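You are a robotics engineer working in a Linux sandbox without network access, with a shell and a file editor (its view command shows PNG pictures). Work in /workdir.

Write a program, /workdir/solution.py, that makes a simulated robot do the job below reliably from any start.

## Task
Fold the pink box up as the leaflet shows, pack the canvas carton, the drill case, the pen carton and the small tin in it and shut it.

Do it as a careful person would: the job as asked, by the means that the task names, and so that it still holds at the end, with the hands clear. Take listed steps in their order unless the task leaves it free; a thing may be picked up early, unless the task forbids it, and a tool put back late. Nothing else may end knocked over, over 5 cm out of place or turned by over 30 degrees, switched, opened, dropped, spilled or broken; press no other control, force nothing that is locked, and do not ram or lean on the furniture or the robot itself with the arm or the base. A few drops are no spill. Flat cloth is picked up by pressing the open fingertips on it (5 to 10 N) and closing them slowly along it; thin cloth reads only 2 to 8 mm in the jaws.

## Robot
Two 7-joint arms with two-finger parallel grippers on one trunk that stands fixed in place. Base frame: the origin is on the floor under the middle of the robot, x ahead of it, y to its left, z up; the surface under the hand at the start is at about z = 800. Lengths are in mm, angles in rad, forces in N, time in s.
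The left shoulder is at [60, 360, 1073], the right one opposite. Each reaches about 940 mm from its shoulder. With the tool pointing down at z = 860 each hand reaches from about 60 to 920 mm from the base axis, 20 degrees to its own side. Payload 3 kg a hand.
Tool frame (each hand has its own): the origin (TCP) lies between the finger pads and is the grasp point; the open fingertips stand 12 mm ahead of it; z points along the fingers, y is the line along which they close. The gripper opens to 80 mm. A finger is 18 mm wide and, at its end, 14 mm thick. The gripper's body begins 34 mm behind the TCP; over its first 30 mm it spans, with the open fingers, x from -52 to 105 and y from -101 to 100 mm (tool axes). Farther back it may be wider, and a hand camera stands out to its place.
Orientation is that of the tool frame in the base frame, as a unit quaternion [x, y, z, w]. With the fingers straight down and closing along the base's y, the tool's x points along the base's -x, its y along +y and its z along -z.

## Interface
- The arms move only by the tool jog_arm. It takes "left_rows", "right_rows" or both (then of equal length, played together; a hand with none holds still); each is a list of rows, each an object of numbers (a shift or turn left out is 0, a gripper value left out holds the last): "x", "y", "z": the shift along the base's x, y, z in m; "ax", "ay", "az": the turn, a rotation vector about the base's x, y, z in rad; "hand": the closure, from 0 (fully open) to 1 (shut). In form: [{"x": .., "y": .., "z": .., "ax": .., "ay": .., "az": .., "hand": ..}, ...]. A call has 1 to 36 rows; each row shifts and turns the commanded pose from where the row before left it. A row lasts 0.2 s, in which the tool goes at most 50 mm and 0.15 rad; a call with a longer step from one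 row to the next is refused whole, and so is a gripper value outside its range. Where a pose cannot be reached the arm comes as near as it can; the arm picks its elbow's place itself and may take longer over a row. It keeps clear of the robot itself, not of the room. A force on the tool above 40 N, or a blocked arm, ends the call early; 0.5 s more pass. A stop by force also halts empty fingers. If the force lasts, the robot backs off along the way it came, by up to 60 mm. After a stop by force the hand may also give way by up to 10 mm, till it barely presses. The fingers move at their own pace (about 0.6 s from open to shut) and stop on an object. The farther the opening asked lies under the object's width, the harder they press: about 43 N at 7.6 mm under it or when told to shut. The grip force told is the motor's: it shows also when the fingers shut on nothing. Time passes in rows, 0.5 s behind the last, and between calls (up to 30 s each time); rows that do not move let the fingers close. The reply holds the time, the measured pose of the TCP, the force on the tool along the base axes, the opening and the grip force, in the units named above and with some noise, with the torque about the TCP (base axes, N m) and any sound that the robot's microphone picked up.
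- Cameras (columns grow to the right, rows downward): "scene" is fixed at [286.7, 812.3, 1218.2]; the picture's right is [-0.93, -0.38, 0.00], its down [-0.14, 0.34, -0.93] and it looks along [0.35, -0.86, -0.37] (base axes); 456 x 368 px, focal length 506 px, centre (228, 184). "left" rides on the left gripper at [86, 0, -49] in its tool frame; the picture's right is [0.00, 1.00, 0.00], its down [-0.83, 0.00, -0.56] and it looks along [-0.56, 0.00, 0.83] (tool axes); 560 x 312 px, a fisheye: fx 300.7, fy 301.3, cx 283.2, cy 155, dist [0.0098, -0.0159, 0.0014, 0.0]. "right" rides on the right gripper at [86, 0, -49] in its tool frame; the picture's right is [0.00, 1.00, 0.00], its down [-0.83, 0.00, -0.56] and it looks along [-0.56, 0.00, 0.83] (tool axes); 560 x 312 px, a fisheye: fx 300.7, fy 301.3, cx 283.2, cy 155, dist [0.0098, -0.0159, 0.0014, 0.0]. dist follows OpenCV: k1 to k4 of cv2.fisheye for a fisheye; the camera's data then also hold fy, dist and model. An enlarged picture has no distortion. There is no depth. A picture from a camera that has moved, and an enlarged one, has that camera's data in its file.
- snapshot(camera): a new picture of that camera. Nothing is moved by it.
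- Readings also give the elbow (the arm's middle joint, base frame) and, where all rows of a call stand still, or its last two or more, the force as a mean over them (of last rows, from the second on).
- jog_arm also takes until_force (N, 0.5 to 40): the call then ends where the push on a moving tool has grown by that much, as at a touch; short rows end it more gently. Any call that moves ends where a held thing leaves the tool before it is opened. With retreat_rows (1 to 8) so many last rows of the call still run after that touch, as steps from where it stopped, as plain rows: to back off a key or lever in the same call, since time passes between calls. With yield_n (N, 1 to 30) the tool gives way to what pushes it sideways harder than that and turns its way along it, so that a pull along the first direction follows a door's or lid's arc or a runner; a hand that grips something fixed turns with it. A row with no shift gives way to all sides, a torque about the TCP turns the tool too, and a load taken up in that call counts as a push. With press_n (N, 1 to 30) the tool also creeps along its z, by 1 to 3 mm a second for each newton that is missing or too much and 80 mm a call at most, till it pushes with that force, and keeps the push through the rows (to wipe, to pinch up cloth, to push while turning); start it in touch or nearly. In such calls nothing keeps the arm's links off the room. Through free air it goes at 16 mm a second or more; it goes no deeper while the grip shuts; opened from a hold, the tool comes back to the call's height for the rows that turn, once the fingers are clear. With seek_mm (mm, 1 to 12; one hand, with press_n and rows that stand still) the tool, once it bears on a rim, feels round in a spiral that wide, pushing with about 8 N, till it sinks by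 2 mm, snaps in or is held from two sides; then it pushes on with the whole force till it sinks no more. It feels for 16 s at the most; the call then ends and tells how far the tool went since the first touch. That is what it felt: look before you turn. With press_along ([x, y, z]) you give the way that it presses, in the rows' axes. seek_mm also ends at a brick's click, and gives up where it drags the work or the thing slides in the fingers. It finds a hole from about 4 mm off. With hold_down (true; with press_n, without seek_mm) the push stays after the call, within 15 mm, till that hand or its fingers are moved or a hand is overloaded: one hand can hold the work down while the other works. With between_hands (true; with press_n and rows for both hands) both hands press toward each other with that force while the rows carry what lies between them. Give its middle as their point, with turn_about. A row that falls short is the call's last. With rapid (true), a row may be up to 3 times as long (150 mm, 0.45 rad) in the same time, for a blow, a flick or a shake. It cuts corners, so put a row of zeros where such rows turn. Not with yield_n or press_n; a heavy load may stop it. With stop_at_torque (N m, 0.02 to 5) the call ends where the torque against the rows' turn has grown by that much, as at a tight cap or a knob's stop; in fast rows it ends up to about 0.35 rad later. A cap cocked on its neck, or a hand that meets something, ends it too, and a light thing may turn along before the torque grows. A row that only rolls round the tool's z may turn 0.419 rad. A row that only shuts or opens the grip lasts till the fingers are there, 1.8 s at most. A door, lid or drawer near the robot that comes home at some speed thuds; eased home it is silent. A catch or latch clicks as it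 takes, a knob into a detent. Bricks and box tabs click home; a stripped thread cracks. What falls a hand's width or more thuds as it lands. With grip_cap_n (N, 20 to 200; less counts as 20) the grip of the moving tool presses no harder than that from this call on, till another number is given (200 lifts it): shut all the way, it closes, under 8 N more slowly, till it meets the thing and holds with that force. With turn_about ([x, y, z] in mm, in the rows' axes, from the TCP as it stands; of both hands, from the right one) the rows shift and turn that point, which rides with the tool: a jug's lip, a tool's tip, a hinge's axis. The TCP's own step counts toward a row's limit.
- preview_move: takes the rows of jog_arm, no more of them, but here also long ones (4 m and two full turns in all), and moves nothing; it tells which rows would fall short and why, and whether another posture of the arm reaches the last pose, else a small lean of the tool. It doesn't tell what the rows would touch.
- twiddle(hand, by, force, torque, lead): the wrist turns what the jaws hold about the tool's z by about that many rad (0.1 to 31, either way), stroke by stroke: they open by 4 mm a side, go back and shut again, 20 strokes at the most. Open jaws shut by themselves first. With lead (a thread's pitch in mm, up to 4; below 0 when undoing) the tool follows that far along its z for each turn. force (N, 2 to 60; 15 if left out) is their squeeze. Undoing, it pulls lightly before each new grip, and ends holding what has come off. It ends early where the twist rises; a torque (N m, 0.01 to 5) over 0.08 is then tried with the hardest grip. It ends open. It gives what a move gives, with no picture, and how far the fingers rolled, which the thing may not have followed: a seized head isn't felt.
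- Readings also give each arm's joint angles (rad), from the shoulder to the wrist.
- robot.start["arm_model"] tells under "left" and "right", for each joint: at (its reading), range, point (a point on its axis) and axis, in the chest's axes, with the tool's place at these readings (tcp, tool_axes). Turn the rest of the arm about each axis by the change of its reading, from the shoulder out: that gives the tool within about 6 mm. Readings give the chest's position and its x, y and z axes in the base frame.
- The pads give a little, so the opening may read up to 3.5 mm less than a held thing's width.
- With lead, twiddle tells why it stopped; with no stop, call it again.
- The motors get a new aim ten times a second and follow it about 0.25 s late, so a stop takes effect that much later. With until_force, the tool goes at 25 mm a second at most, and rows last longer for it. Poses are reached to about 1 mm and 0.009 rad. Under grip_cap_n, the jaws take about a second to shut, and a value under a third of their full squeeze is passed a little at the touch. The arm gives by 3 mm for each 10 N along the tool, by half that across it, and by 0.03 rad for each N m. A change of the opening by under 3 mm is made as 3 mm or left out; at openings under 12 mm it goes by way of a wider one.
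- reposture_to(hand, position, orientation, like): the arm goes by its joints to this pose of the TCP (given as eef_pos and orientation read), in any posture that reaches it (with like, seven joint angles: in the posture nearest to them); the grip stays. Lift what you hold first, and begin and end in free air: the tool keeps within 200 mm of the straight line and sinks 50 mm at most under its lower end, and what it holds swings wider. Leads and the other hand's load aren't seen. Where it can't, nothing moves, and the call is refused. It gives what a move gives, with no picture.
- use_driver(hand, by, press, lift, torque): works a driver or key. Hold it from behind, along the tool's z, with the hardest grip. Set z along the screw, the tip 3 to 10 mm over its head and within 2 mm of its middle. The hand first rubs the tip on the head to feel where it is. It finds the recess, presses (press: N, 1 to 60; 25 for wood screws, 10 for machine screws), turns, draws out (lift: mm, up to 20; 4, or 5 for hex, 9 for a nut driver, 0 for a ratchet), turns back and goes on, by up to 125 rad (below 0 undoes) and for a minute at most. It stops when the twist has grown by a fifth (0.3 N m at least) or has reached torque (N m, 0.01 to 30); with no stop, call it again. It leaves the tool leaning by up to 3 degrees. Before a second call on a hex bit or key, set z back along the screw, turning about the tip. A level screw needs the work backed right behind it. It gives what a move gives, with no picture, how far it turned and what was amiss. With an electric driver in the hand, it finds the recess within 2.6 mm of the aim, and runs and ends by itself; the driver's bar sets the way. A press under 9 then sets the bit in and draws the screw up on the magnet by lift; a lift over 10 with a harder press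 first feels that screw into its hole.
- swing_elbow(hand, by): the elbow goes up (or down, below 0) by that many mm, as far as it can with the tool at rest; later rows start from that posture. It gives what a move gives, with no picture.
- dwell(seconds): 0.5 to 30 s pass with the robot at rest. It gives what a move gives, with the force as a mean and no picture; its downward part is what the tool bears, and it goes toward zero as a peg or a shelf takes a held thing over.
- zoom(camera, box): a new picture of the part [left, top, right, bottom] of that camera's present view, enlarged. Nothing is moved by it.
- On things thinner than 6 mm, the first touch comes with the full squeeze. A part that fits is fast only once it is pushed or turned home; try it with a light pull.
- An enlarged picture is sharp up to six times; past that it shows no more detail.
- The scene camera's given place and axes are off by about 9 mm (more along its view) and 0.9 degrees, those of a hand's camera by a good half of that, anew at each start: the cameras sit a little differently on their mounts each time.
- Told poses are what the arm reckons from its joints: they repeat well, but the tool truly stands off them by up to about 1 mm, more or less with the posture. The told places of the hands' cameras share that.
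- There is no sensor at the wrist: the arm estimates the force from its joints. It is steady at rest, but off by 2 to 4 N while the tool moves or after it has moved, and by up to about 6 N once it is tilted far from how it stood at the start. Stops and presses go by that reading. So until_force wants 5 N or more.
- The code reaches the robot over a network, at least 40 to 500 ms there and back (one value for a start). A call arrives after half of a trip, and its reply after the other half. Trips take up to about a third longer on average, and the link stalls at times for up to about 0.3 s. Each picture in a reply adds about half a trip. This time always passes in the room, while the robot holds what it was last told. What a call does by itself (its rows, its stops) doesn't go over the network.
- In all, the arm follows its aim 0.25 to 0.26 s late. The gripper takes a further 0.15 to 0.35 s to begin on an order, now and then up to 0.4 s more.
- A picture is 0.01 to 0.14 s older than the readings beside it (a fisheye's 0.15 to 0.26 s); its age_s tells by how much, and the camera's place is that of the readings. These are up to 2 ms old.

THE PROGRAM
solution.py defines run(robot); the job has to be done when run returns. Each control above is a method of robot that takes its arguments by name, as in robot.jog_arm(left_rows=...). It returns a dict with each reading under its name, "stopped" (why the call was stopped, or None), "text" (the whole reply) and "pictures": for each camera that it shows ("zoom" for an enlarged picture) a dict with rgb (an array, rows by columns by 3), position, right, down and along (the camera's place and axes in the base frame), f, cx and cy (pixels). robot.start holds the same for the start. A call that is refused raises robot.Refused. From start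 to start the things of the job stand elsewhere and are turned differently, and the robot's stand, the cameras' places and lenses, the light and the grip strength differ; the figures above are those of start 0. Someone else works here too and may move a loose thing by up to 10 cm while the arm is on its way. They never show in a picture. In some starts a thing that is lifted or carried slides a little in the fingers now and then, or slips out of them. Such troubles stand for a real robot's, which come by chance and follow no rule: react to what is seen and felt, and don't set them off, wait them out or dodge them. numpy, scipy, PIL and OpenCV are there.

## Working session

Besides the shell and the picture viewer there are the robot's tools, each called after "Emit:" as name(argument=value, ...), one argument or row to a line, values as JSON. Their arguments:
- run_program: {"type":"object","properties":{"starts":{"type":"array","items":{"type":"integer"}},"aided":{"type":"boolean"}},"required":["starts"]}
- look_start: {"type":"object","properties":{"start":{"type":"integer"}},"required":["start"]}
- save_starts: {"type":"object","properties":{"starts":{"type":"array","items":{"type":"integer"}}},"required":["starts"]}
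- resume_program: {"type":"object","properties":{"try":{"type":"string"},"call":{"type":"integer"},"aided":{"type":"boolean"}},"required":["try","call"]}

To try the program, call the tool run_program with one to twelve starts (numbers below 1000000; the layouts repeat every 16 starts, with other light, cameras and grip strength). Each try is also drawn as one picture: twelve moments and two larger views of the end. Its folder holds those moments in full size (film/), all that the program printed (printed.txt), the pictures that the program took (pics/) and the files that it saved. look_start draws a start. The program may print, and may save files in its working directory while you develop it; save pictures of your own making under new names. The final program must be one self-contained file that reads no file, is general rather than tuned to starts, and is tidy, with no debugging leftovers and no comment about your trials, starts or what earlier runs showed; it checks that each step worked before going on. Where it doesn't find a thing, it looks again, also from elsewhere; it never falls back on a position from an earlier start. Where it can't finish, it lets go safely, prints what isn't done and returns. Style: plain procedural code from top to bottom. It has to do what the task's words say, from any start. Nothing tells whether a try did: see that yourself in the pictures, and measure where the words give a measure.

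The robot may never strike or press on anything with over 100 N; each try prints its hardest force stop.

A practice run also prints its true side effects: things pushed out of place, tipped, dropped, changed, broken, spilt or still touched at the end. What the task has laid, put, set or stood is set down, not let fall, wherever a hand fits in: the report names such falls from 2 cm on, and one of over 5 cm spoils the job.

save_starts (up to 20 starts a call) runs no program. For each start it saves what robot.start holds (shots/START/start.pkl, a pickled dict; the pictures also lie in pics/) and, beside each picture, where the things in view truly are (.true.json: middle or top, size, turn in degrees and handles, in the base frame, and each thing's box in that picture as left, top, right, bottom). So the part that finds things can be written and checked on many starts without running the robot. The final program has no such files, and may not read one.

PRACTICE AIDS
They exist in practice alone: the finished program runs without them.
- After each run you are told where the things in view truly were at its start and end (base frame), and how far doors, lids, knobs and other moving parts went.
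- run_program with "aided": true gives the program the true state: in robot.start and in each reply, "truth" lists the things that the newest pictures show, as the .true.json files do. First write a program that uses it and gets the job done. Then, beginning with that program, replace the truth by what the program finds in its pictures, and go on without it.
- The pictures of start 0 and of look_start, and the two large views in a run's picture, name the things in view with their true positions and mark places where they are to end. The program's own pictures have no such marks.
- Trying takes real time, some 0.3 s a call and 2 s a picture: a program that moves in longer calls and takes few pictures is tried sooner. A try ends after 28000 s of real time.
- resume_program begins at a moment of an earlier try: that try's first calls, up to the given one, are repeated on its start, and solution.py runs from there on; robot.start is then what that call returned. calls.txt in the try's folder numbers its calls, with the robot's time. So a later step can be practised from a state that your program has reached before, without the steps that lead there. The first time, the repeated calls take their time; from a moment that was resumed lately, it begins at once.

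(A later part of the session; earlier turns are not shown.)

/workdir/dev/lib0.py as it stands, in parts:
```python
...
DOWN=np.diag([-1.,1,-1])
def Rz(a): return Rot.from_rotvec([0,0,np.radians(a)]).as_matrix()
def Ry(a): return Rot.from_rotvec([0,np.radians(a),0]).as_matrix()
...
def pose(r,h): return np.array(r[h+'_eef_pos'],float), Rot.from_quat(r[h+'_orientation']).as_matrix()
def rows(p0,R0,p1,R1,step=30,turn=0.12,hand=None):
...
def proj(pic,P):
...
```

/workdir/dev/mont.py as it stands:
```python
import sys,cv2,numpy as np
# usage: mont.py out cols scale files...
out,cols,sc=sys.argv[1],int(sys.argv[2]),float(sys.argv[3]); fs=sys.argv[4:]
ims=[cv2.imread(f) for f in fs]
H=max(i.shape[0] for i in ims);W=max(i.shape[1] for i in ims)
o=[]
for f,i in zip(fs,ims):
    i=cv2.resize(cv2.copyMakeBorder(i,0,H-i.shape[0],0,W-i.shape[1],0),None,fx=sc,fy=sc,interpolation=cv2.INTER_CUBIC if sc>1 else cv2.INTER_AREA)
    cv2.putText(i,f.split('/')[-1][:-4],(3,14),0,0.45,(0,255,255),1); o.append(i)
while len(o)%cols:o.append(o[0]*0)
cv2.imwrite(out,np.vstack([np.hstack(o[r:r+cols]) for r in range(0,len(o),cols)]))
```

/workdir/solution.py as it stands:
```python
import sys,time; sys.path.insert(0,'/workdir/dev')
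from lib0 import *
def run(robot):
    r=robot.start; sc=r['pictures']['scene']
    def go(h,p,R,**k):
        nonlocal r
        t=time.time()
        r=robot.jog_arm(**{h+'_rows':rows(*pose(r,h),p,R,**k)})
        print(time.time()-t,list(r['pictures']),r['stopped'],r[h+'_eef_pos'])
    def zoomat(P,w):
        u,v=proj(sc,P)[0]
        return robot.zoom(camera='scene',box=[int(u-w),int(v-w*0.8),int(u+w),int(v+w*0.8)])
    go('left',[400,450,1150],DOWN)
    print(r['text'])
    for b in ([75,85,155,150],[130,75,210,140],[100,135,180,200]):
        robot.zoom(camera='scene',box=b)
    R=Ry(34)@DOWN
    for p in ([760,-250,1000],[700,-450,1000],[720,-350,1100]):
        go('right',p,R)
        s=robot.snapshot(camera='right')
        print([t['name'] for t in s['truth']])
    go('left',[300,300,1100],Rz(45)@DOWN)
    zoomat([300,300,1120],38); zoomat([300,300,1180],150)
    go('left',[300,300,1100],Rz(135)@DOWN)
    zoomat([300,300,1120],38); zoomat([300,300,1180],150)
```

View /workdir/v/a.png

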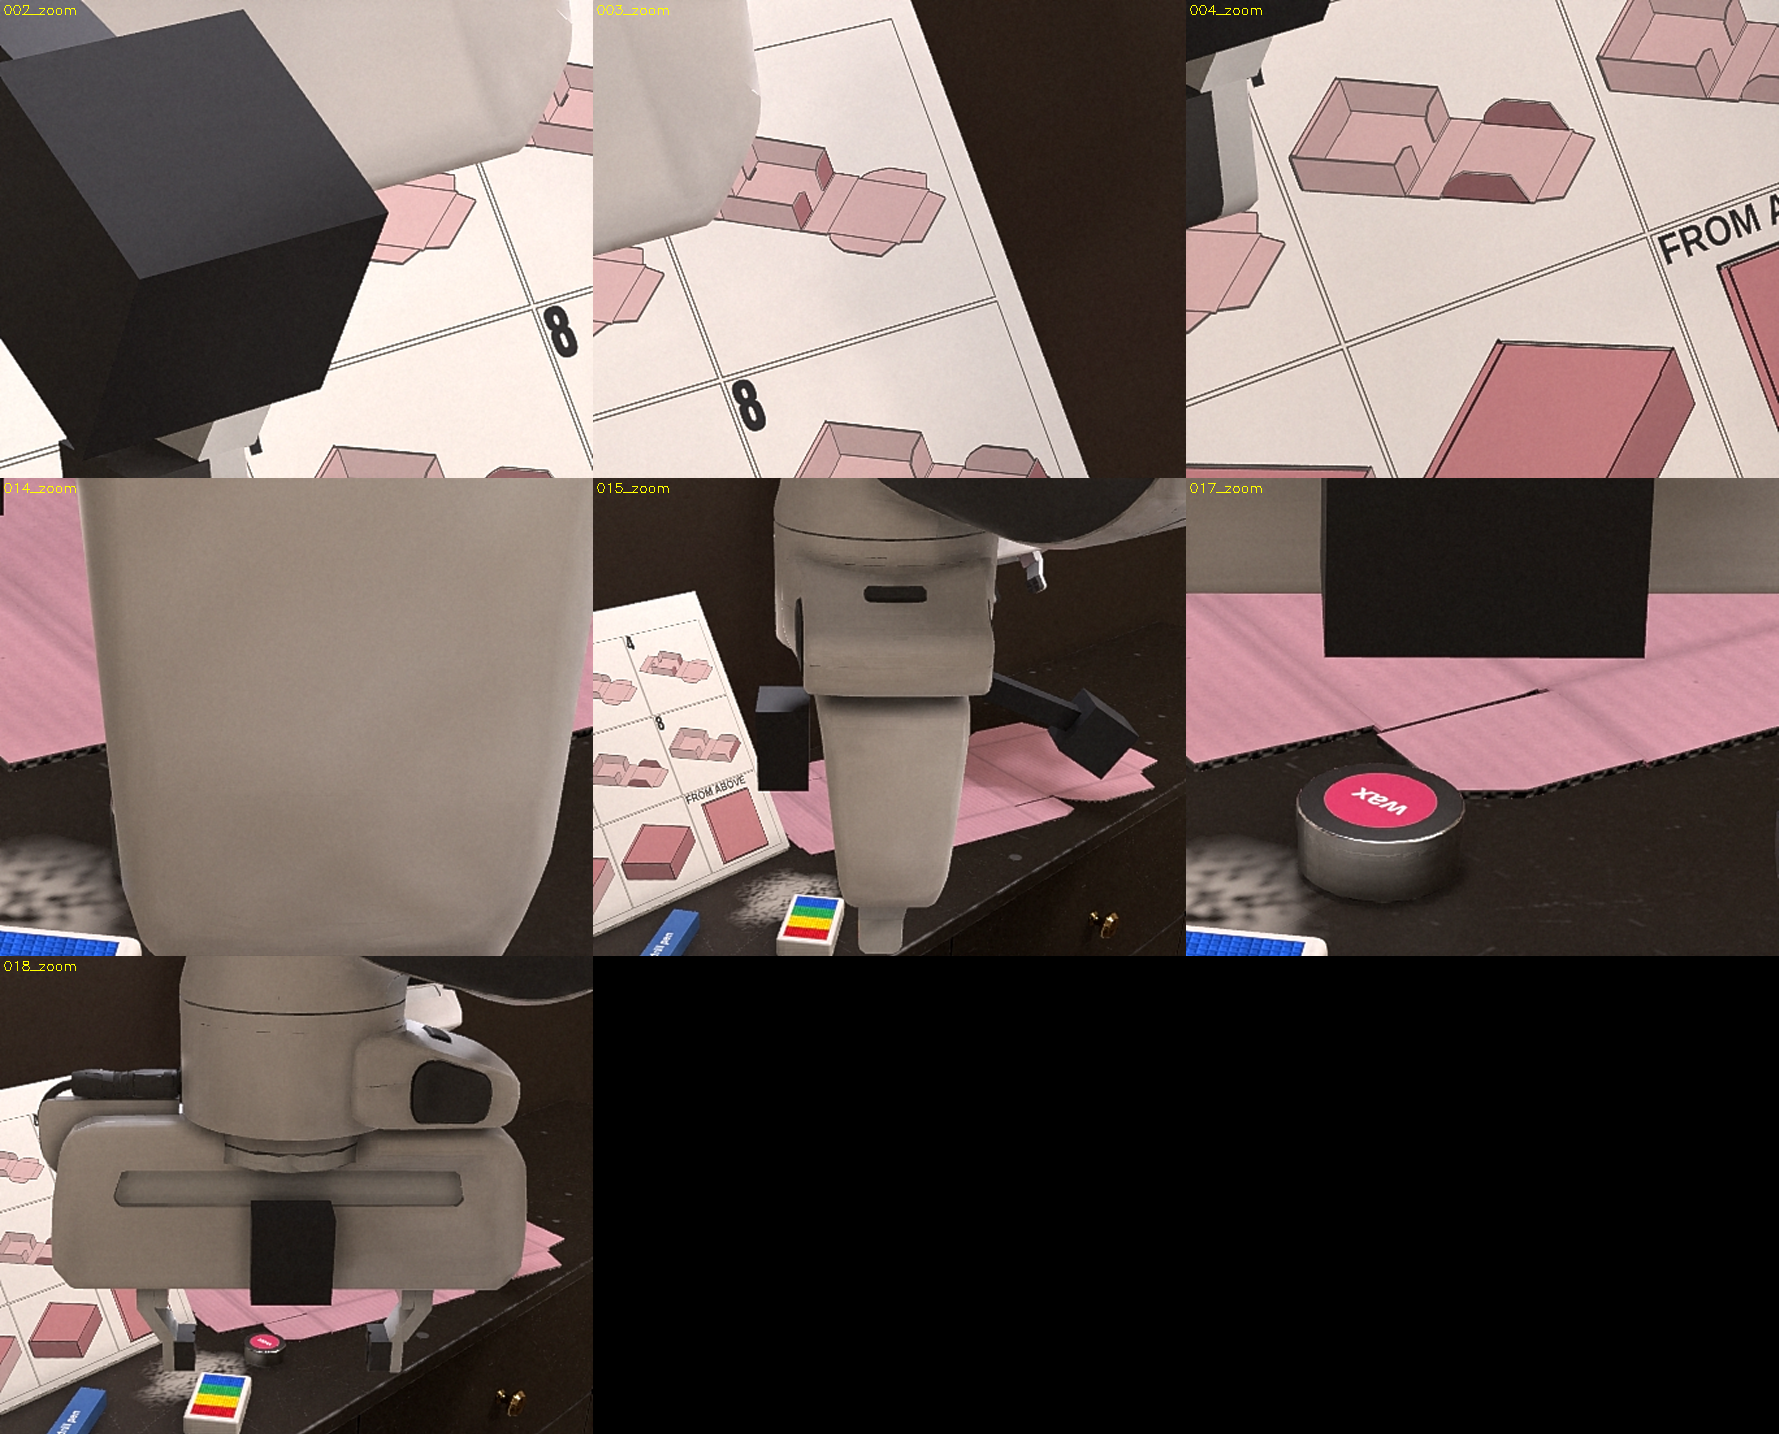

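View /workdir/v/b.png

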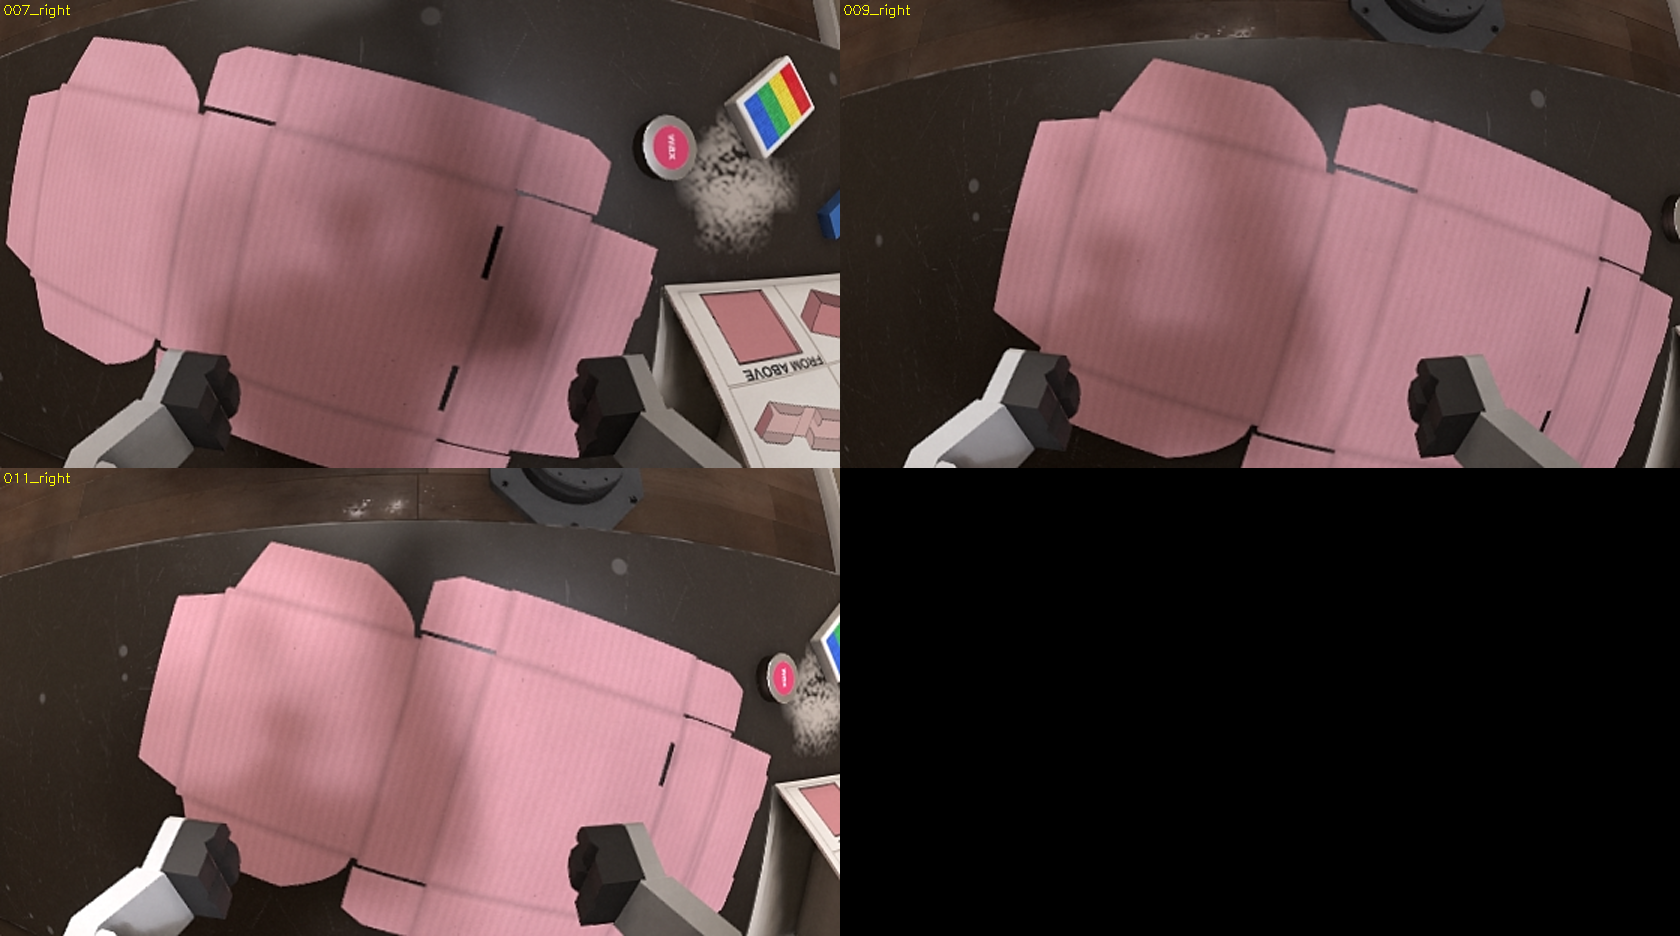

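```bash
cd /workdir; cat > dev/geo.py <<'E'
import json,glob,numpy as np,cv2,sys,collections
sys.path.insert(0,'dev')
from lib0 import *
A=collections.defaultdict(list)
for i in range(16):
    T={}
    for c in ['scene','right','left']:
        for t in json.load(open(f'shots/{i}/pics/000_{c}.true.json'))['things']: T[t['name']]=t
    c=np.array(T['pink box']['centre']); R=Rz(T['pink box']['yaw']-180)
    for n,t in T.items():
        if 'pivot' in t:
            A[n].append(np.r_[R.T@(t['pivot']-c),R.T@(t['centre']-c),R.T@(np.array(t.get('handles',[c])[0])-c),R.T@t['axis']])
np.set_printoptions(precision=1,suppress=True,linewidth=200)
for n,a in A.items(): print(n,len(a),np.mean(a,0))
def load(f):
    p=json.load(open(f+'.json')); p={k:(np.array(v) if isinstance(v,list) else v) for k,v in p.items()}; p['rgb']=cv2.imread(f+'.png'); return p
c=np.array([748,-290,803.]);R=Rz(-16)
ims=[]
for f in ['007','011']:
    p=load(f'runs/003_start9/pics/{f}_right')
    s=3
    Y,X=np.meshgrid(np.arange(-380*s,230*s)/s,np.arange(-165*s,165*s)/s)
    P=np.c_[X.ravel(),Y.ravel(),0*X.ravel()]@R.T+c
    uv=proj(p,P).astype(np.float32).reshape(*X.shape,2)
    im=cv2.remap(p['rgb'],uv[...,0],uv[...,1],cv2.INTER_CUBIC)
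    for y in range(-350,230,50): cv2.line(im,((y+380)*s,0),((y+380)*s,20),(0,255,255)); cv2.putText(im,str(y),((y+380)*s,30),0,.5,(0,255,255))
    for x in range(-150,160,50): cv2.line(im,(0,(x+165)*s),(20,(x+165)*s),(0,255,255)); cv2.putText(im,str(x),(20,(x+165)*s),0,.5,(0,255,255))
    ims.append(im)
cv2.imwrite('v/a.png',ims[1])
E
python3 dev/geo.py
```

```text
pink box right side 16 [ -91.5   -0.1    0.  -118.2    0.     0.     0.     0.     0.     0.     1.     0. ]
pink box right front ear 16 [-118.6   83.3    0.  -118.   112.5    0.  -113.6  135.1    0.     1.    -0.     0. ]
pink box right back ear 15 [-118.8  -83.2    0.  -118.2 -112.5    0.  -113.9 -135.2    0.    -1.    -0.     0. ]
pink box front wall 16 [ -0.   86.5   0.   -0.  113.2   0.    0.    0.    0.    1.   -0.    0. ]
pink box wall top 16 [  0.  139.6   0.    0.2 143.    0.    0.    0.    0.    1.   -0.    0. ]
pink box inner wall 16 [  0.1 146.4   0.   -0.  172.4   0.   -0.1 190.6   0.    1.   -0.    0. ]
pink box back wall 15 [  -0.1  -86.6    0.    -0.1 -113.4    0.     0.     0.     0.    -1.     0.     0. ]
pink box right lid wing 9 [ -86.7 -221.6    0.  -107.6 -224.9    0.  -124.  -237.2    0.    -0.     1.     0. ]
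pink box left side 9 [ 91.5  -0.2   0.  118.1  -0.1   0.    0.    0.    0.    0.   -1.    0. ]
pink box left front ear 6 [119.   82.9   0.  118.2 112.5   0.  107.8 135.1   0.    1.   -0.    0. ]
pink box left back ear 2 [ 118.8  -83.4    0.   118.  -112.7    0.   107.  -135.4    0.    -1.    -0.     0. ]
pink box lid 6 [  -0.2 -139.8    0.     0.  -221.4    0.     0.     0.     0.    -1.     0.     0. ]
pink box lid flap 1 [  -1.4 -303.     0.    -1.2 -325.1    0.    -1.4 -340.     0.    -1.     0.     0. ]
```

View /workdir/v/a.png

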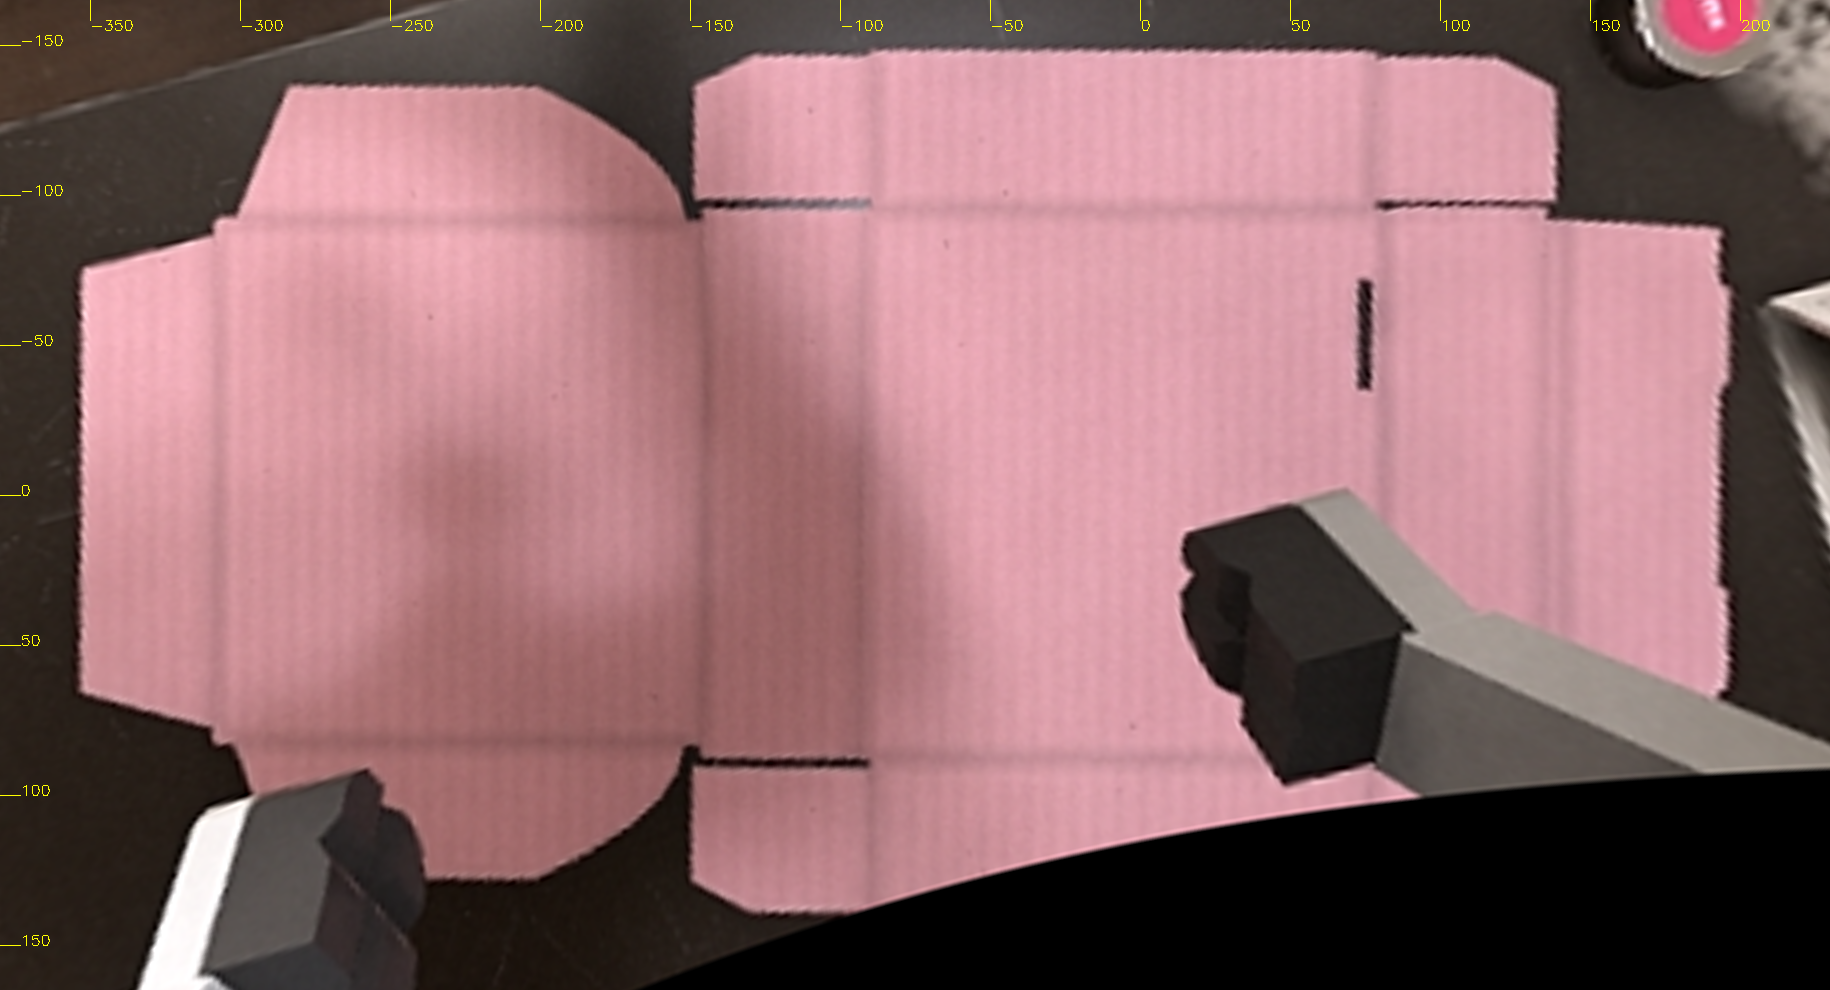

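```bash
cd /workdir
python3 -c "
import cv2;print(cv2.imread('/workdir/runs/003_start9/film.png').shape, cv2.imread('/workdir/runs/003_start9/film/00_0s.png').shape)"
```

```text
(1000, 1280, 3) (400, 640, 3)
```

View /workdir/runs/003_start9/film.png

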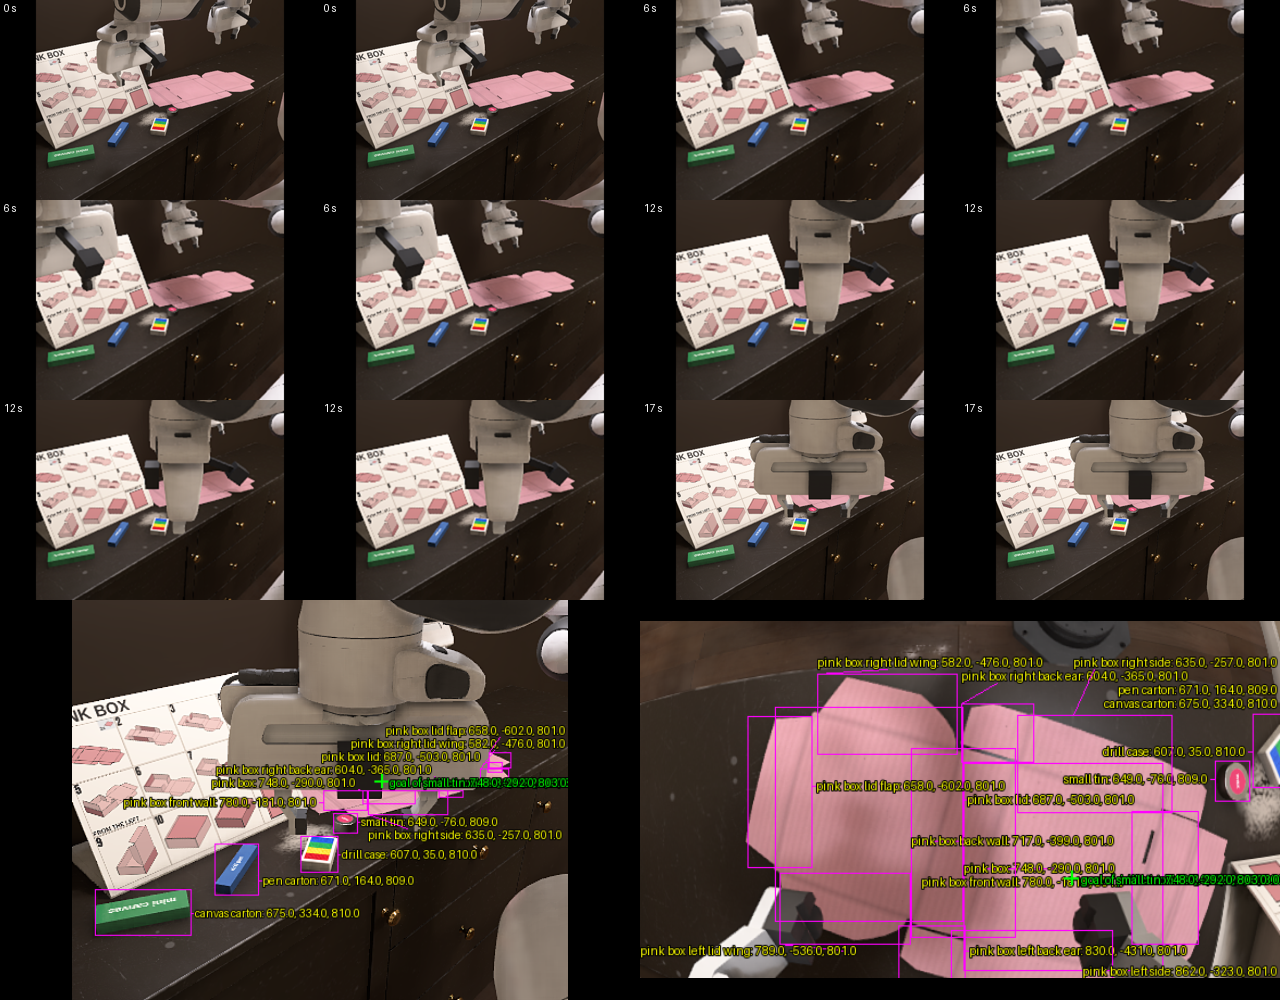

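```bash
cd /workdir; cat > dev/maps.py <<'E'
import pickle,numpy as np,cv2,sys
sys.path.insert(0,'dev')
from lib0 import *
out=[]
for i in range(16):
    s=pickle.load(open(f'shots/{i}/start.pkl','rb'))
    Y,X=np.meshgrid(np.arange(450,-900,-3.),np.arange(1080,380,-3.))
    P=np.c_[X.ravel(),Y.ravel(),800+0*X.ravel()]
    im=None
    for c in ['scene']:
        p=s['pictures'][c]
        uv=proj(p,P).astype(np.float32).reshape(*X.shape,2)
        a=cv2.remap(p['rgb'][...,::-1].copy(),uv[...,0],uv[...,1],cv2.INTER_LINEAR)
        im=a
    im=(255*(im/255.)**0.55).astype(np.uint8)
    for x in range(400,1100,100): cv2.line(im,(0,(1080-x)//3),(12,(1080-x)//3),(0,255,255)); cv2.putText(im,str(x),(12,(1080-x)//3+4),0,.35,(0,255,255))
    for y in range(-800,500,200): cv2.putText(im,'|'+str(y),((450-y)//3,230),0,.35,(0,255,255))
    cv2.circle(im,((450-360)//3,(1080-60)//3),805//3,(0,255,0));cv2.circle(im,((450+360)//3,(1080-60)//3),805//3,(255,255,0))
    cv2.putText(im,str(i),(400,20),0,.7,(0,255,255),2)
    out.append(im)
cv2.imwrite('v/a.png',np.vstack([np.hstack(out[r*4:r*4+4]) for r in range(4)]))
E
python3 dev/maps.py
```

```text
(no output)
```

View /workdir/v/a.png

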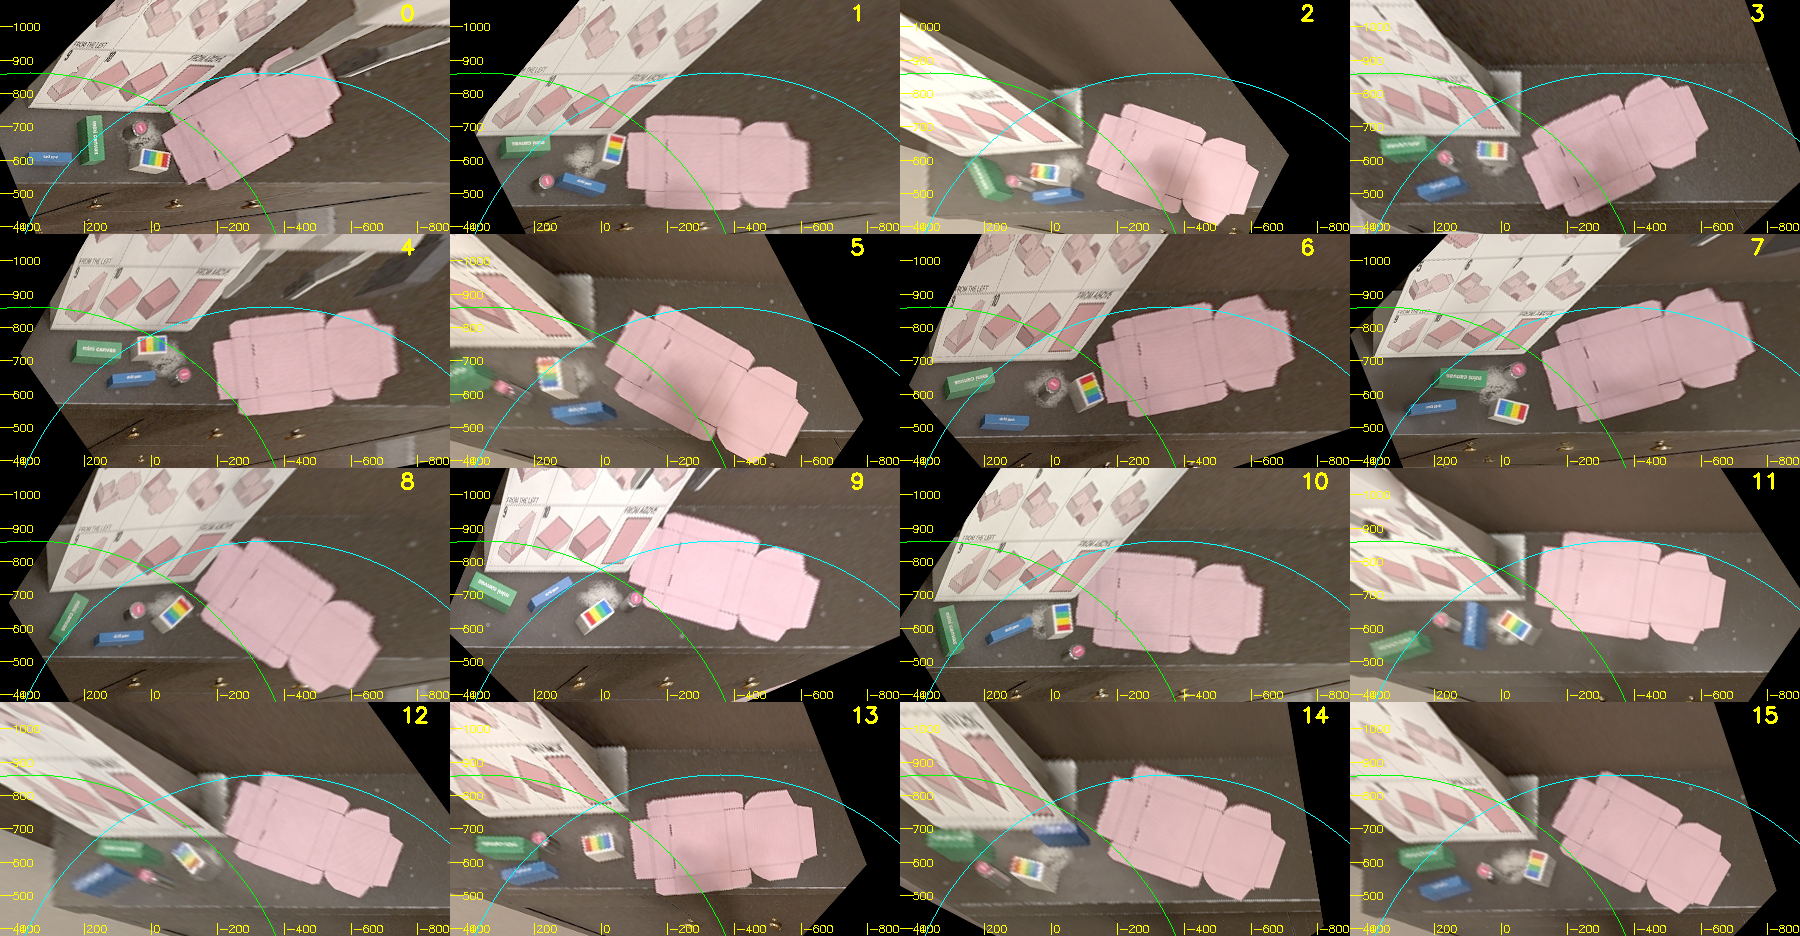

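```bash
cd /workdir; cat > dev/lib.py <<'E'
import numpy as np, pickle, time, cv2
from lib0 import *
np.set_printoptions(precision=1,suppress=True,linewidth=200)
class G: pass
g=G()
def init(robot):
    g.robot=robot; g.r=robot.start; g.T={}; g.n=0; g.sc=None
    g.cmd={h:pose(g.r,h) for h in ('left','right')}
    if 'pictures' in g.r and 'scene' in g.r['pictures']: g.sc=g.r['pictures']['scene']
    else: g.sc=snap('scene')
    upd(g.r)
def upd(r):
    for t in r.get('truth',[]) or []: g.T[t['name'].replace('pink box ','')]=t
def snap(c):
    r=g.robot.snapshot(camera=c); upd(r); return r['pictures'][c]
def zoomat(P,w,cam='scene'):
    u,v=proj(g.sc,P)[0]
    u=min(max(u,w),456-w); v=min(max(v,w*.8),368-w*.8)
    r=g.robot.zoom(camera='scene',box=[int(u-w),int(v-w*0.8),int(u+w),int(v+w*0.8)]); upd(r); return r
def angles(r=None):
    ts=(r['truth'] if r else g.T.values())
    return ' '.join('%s=%.0f'%(''.join(w[0] for w in t['name'].replace('pink box ','').replace('back wall','B W').replace('lid flap','F L A P').split()),t['now']) for t in ts if 'now' in t)
def box():
    t=g.T['pink box']; g.c=np.array([t['centre'][0],t['centre'][1],800.]); g.B=Rz(t['yaw']-180); return g.c,g.B
def W(x,y,z): return g.c+g.B@np.array([x,y,z],float)
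def L(p): return g.B.T@(np.array(p)-g.c)
def call(step=30,turn=0.12,note='',**k):
    """left=/right= lists of (p,R[,hand]) absolute waypoints"""
    ways={h:k.pop(h) for h in ('left','right') if h in k}
    R={}
    for h,w in ways.items():
        p0,R0=g.cmd[h]; R[h]=[]
        for q in w:
            R[h]+=rows(p0,R0,q[0],q[1],step,turn,q[2] if len(q)>2 else None); p0,R0=np.array(q[0],float),q[1]
        g.cmd[h]=(p0,R0)
    n=max(len(v) for v in R.values())
    for h in R: R[h]+=[{}]*(n-len(R[h]))
    for i in range(0,n,36):
        g.r=g.robot.jog_arm(**{h+'_rows':v[i:i+36] for h,v in R.items()},**k); upd(g.r)
        if g.r['stopped']: break
    s=note
    for h in ways:
        p,Rm=pose(g.r,h); e=p-g.cmd[h][0]; ea=np.degrees(Rot.from_matrix(Rm@g.cmd[h][1].T).magnitude())
        s+=f" {h[0]} {L(p) if hasattr(g,'c') else p} err {e} {ea:.1f} F {np.array(g.r[h+'_wrist_force'])} w {g.r[h+'_gripper_width']}"
        if g.r['stopped'] or np.linalg.norm(e)>8 or ea>3: g.cmd[h]=(p,Rm)
    extra=[l for l in g.r['text'].split('\n') if not l.startswith(('time_s','left_','right_','chest','left joints','right joints'))]
    print(s,g.r['stopped'] or '',*extra)
    return g.r
def rel(h,d,**k):
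    p,R=g.cmd[h]; return call(**{h:[(p+np.array(d,float),R)]},**k)
def grip(h,v):
    g.r=g.robot.jog_arm(**{h+'_rows':[{'hand':v}]})
E
cat > solution.py <<'E'
import sys; sys.path.insert(0,'/workdir/dev')
from lib import *
def run(robot):
    init(robot); box(); B=g.B
    R=B@DOWN
    call(right=[(W(170,-100,100),R,1),(W(170,-100,25),R,1)])
    rel('right',[0,0,-20],until_force=5,step=2,note='table')
    for i in range(4): rel('right',[0,0,-1])
    rel('right',[0,0,0]);rel('right',[0,0,0])
    for i in range(6): rel('right',[0,0,1])
    call(right=[(W(170,-100,40),R),(W(0,-50,40),R),(W(0,-50,22),R)])
    rel('right',[0,0,-20],until_force=5,step=2,note='card')
    rel('right',[0,0,-1])
    rel('right',[40,0,0],step=5); snap('scene'); print(g.T['pink box'])
    rel('right',[0,0,30])
    box()
    # left holds
    RL=Rz(-45)@Ry(-25)@DOWN
    call(left=[(W(30,70,120),RL,1),(W(30,70,30),RL,1)],right=[(W(-170,-20,60),R)])
    rel('left',[0,0,-25],until_force=5,step=2,note='hold')
    rel('left',[0,0,-3])
    call(right=[(W(-158,-20,22),R)])
    rel('right',[0,0,-20],until_force=5,step=2,note='table')
    zoomat(W(-100,0,20),60)
    print(g.r['text'])
E
```

```text
(no output)
```

Emit:
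run_program(
  starts=[13],
  aided=true,
)

```text
start 13: the program ran to its end; ended at 39 s after 26 calls; force stops 0; side effects: kit box is still touched; picture: runs/004_start13/film.png
truly, at the start (base frame, mm): pink box middle [660.0, -290.0, 801.0], turned -174.0 degrees; canvas carton middle [636.0, 262.0, 810.0], turned 89.0 degrees; pink box inside top [660.0, -291.0, 803.0], turned -174.0 degrees; drill case middle [639.0, -19.0, 810.0], turned -80.0 degrees; pen carton middle [564.0, 200.0, 809.0], turned 103.0 degrees; small tin middle [653.0, 150.0, 809.0], turned 172.0 degrees; pink box right side middle [542.0, -302.0, 801.0], turned to 0.0 degrees (shut 90.0, open 0.0); pink box front wall middle [648.0, -177.0, 801.0], turned to -0.0 degrees (shut 90.0, open 0.0); pink box back wall middle [672.0, -402.0, 801.0], turned to -0.0 degrees (shut 90.0, open 0.0); pink box right front ear middle [531.0, -190.0, 801.0], turned to -0.0 degrees (shut 90.0, open 0.0); pink box right back ear middle [554.0, -414.0, 801.0], turned to 0.0 degrees (shut 90.0, open 0.0); pink box wall top middle [645.0, -147.0, 801.0], turned to -0.0 degrees (shut 90.0, open 0.0); pink box left side middle [777.0, -277.0, 801.0], turned to 0.0 degrees (shut 90.0, open 0.0); pink box inner wall middle [642.0, -118.0, 801.0], turned to -0.0 degrees (shut 90.0, open 0.0); pink box left front ear middle [765.0, -165.0, 801.0], turned to -0.0 degrees (shut 90.0, open 0.0); pink box left back ear middle [789.0, -389.0, 801.0], turned to 0.0 degrees (shut 90.0, open 0.0)
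truly, at the end (base frame, mm): pink box middle [688.0, -290.0, 802.0], turned -174.0 degrees; canvas carton middle [636.0, 262.0, 810.0], turned 89.0 degrees; pink box inside top [689.0, -292.0, 803.0], turned -174.0 degrees; drill case middle [639.0, -19.0, 810.0], turned -80.0 degrees; pen carton middle [564.0, 200.0, 809.0], turned 103.0 degrees; small tin middle [653.0, 150.0, 809.0], turned 172.0 degrees; pink box right side middle [571.0, -302.0, 802.0], turned to 0.0 degrees (shut 90.0, open 0.0); pink box front wall middle [677.0, -177.0, 802.0], turned to 0.0 degrees (shut 90.0, open 0.0); pink box wall top middle [674.0, -147.0, 802.0], turned to 0.0 degrees (shut 90.0, open 0.0); pink box left front ear middle [794.0, -166.0, 802.0], turned to 0.0 degrees (shut 90.0, open 0.0); pink box right back ear middle [583.0, -414.0, 802.0], turned to 0.0 degrees (shut 90.0, open 0.0); pink box inner wall middle [671.0, -118.0, 802.0], turned to 0.0 degrees (shut 90.0, open 0.0); pink box left side middle [806.0, -278.0, 802.0], turned to 0.0 degrees (shut 90.0, open 0.0); pink box right front ear middle [559.0, -190.0, 802.0], turned to 0.0 degrees (shut 90.0, open 0.0); pink box back wall middle [700.0, -403.0, 801.0], turned to -0.0 degrees (shut 90.0, open 0.0); pink box left back ear middle [817.0, -390.0, 802.0], turned to 0.0 degrees (shut 90.0, open 0.0)
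truly, parts that move: pink box right side turns from 90 (shut) to 0 (open) degrees: 0 at the start, 0 to 0 on the way, 0 at the end; pink box front wall turns from 90 (shut) to 0 (open) degrees: -0 at the start, -0 to -0 on the way, 0 at the end; pink box back wall turns from 90 (shut) to 0 (open) degrees: -0 at the start, -0 to -0 on the way, -0 at the end; pink box right front ear turns from 90 (shut) to 0 (open) degrees: -0 at the start, -0 to -0 on the way, 0 at the end; pink box right back ear turns from 90 (shut) to 0 (open) degrees: 0 at the start, 0 to 0 on the way, 0 at the end; pink box wall top turns from 90 (shut) to 0 (open) degrees: -0 at the start, -0 to -0 on the way, 0 at the end; pink box left side turns from 90 (shut) to 0 (open) degrees: 0 at the start, 0 to 0 on the way, 0 at the end; pink box inner wall turns from 90 (shut) to 0 (open) degrees: -0 at the start, -0 to -0 on the way, 0 at the end
s much as was asked; the commanded pose now lies on the row's line, as far along as the tool got
 r [ -0.3 -49.8  15.3] err [0. 0. 1.] 0.0 F [-0.7  0.4  5.5] w 0.0 
 r [ 40.3 -54.3  15.2] err [ 0.9 -0.2  0.9] 0.1 F [0.3 0.5 4.7] w 0.0 
{'name': 'pink box', 'centre': [688.0, -290.0, 801.0], 'size': [183.0, 173.0, 3.0], 'yaw': -174.0, 'tilt': 0, 'foot_top_z': [800.0, 803.0]}
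 r [ 39.6 -54.4  43.9] err [ 0.2 -0.4 -0.4] 0.0 F [-0.1  3.4  1.4] w 0.0 
 l [30.4 70.1 29.9] err [ 0.4  0.1 -0.1] 0.1 F [-0.3  0.5  0.7] w 0.0 r [-169.3  -20.    59.4] err [ 0.7  0.1 -0.6] 0.4 F [-0.7  2.2  1.4] w 0.0 
hold l [31.  69.2 17.5] err [ 1.1 -0.7 12.5] 0.1 F [0.5 0.2 1. ] w 0.0 stopped in row 10 (left hand): the force on the tool changed by as much as was asked; the commanded pose now lies on the row's line, as far along as the tool got stopped in row 10 (left hand): the force on the tool changed by as much as was asked; the commanded pose now lies on the row's line, as far along as the tool got
 l [30.6 69.7 17.5] err [-0.5  0.4  3. ] 0.1 F [-0.3  0.2  5.2] w 0.0 
 r [-157.6  -20.3   21.4] err [ 0.4 -0.3 -0.6] 0.5 F [0.7 0.  2.6] w 0.0 
table r [-157.6  -20.    12.3] err [ 0.4  0.  10.3] 0.4 F [-0.9  1.5  3.3] w 0.0 stopped in row 7 (right hand): the force on the tool changed by as much as was asked; the commanded pose now lies on the row's line, as far along as the tool got stopped in row 7 (right hand): the force on the tool changed by as much as was asked; the commanded pose now lies on the row's line, as far along as the tool got
time_s: 38.7
left_eef_pos: [711.2, -217.4, 817.6]
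left_orientation: [0.374, 0.902, -0.082, 0.2]
left_wrist_force: [1.0, -0.3, 0.9]
left_torque: [0.15, 0.12, 0.12]
left_gripper_width: 0.0
left_gripper_force: 28.3
left_joint angles: [0.627, 1.309, 0.208, 0.764, -0.23, 0.649, 0.003]
left_elbow: [314.0, 155.0, 1077.1]
right_eef_pos: [533.4, -326.4, 812.3]
right_orientation: [-0.05, 0.999, -0.002, 0.0]
right_wrist_force: [-0.9, 1.5, 3.3]
right_torque: [-0.06, -0.12, 0.06]
right_gripper_width: 0.0
right_gripper_force: 30.2
right_joint angles: [0.045, 0.305, 0.023, 2.475, -0.031, 0.361, -0.005]
right_elbow: [233.9, -350.0, 1349.0]
right joints allow a turn about the tool's z of: [2.443, -4.363]
chest position: [-0.0, 0.0, 1072.9]
chest axes: [[1.0, 0.0, 0.0], [0.0, 1.0, 0.0], [0.0, 0.0, 1.0]]
stopped in row 7 (right hand): the force on the tool changed by as much as was asked; the commanded pose now lies on the row's line, as far along as the tool got
```

```bash
cd /workdir; head -17 runs/004_start13/printed.txt | cut -c1-150; sed -i "s/print(s,g.r\['stopped'\] or '',\*extra)/log(s,*[e[:110] for e in extra])/" dev/lib.py; cat >> dev/lib.py <<'E'
def log(*a):
    with open('log.txt','a') as f: print(*a,file=f)
E
python3 dev/mont.py v/a.png 1 2 runs/004_start13/pics/*zoom.png
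```

```text
 r [ 170.  -100.5   25.7] err [ 0.1 -0.5  0.7] 0.2 F [0.  3.5 1.9] w 0.0 
table r [ 170.3 -100.2   12.3] err [ 0.3 -0.2  7.3] 0.2 F [0.4 2.5 2.2] w 0.0 stopped in row 9 (right hand): the force on the tool changed by as much 
 r [ 170.4 -100.3   12.2] err [0.1 0.  0.9] 0.0 F [-0.1  2.6  4. ] w 0.0 
 r [ 170.4 -100.2   12.2] err [0.1 0.1 1.9] 0.1 F [-0.8  2.6  6.2] w 0.0 
 r [ 170.4 -100.2   12.2] err [0.1 0.1 2.9] 0.1 F [-1.5  2.7  7.9] w 0.0 
 r [ 170.4 -100.2   12.2] err [0.1 0.1 3.9] 0.1 F [-2.3  2.6  9.4] w 0.0 
 r [ 170.4 -100.2   12.2] err [0.1 0.1 3.9] 0.1 F [-2.2  2.6  9.4] w 0.0 
 r [ 170.4 -100.2   12.2] err [0.1 0.1 3.9] 0.1 F [-2.2  2.6  9.6] w 0.0 
 r [ 170.4 -100.2   12.2] err [0.1 0.1 2.9] 0.1 F [-1.5  2.5  7.9] w 0.0 
 r [ 170.4 -100.2   12.2] err [0.1 0.1 1.9] 0.1 F [-0.7  2.5  6.4] w 0.0 
 r [ 170.4 -100.2   12.2] err [0.1 0.1 0.9] 0.1 F [0.1 2.6 5.1] w 0.0 
 r [ 170.3 -100.2   12.3] err [0. 0. 0.] 0.0 F [0.7 2.4 3. ] w 0.0 
 r [ 170.2 -100.4   13.2] err [ 0.  -0.2 -0.1] 0.0 F [1.1 1.9 2. ] w 0.0 
 r [ 170.2 -100.2   14.7] err [-0.1  0.   0.4] 0.1 F [1.4 2.  1.7] w 0.0 
 r [  0.3 -50.   21.7] err [ 0.3  0.  -0.3] 0.3 F [-0.5  0.4  2.5] w 0.0 
card r [ -0.3 -49.8  15.3] err [-0.3  0.1 13.3] 0.3 F [-0.4  0.3  3.5] w 0.0 stopped in row 6 (right hand): the force on the tool changed by as much a
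 r [ -0.3 -49.8  15.3] err [0. 0. 1.] 0.0 F [-0.7  0.4  5.5] w 0.0 
```

View /workdir/v/a.png

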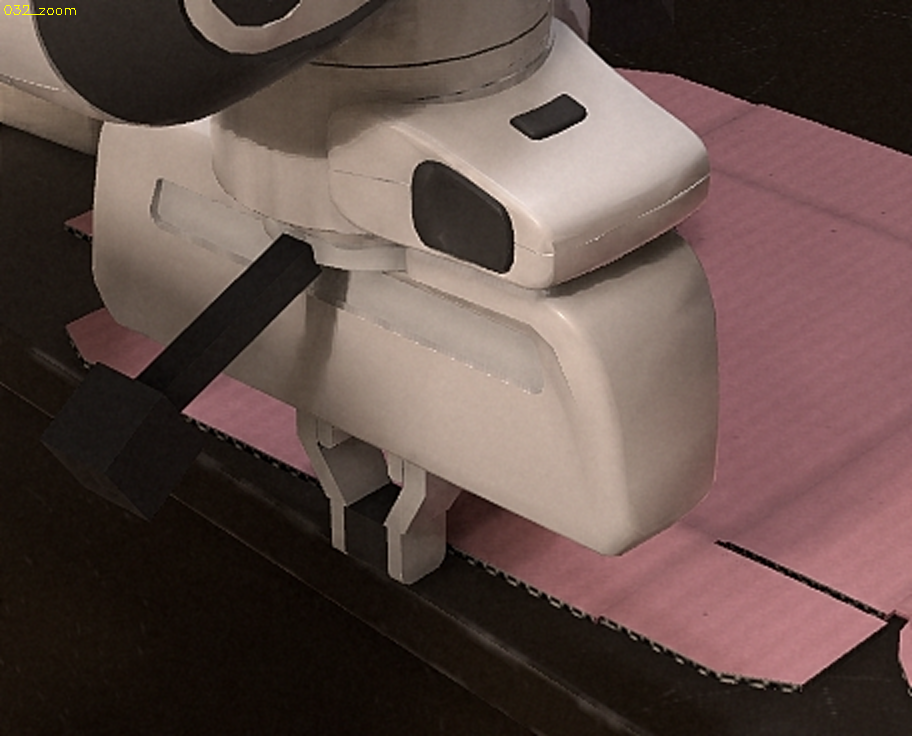

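```bash
cd /workdir; cat > solution.py <<'E'
import sys; sys.path.insert(0,'/workdir/dev')
from lib import *
def run(robot):
    init(robot); snap('scene'); box(); B=g.B
    R=B@DOWN
    rel('left',[0,0,-5])
    call(right=[(W(-157,-20,12.6),R)])
    call(right=[(W(-152,-20,12.6),R)],step=2)
    def at(th,r,dz=0): return W(-91.5-r*np.cos(np.radians(th))-8.7,-20,1.5+r*np.sin(np.radians(th))+11.1+dz)
    for th in (5,10,20,30,45):
        call(right=[(at(th,51.7),R)],step=2)
        log(th,angles(zoomat(W(-110,-20,20),45)),g.T['pink box']['centre'])
    call(right=[(at(45,75),R)],step=5)
    log(angles(zoomat(W(-110,-20,20),45)))
E
```

```text
(no output)
```

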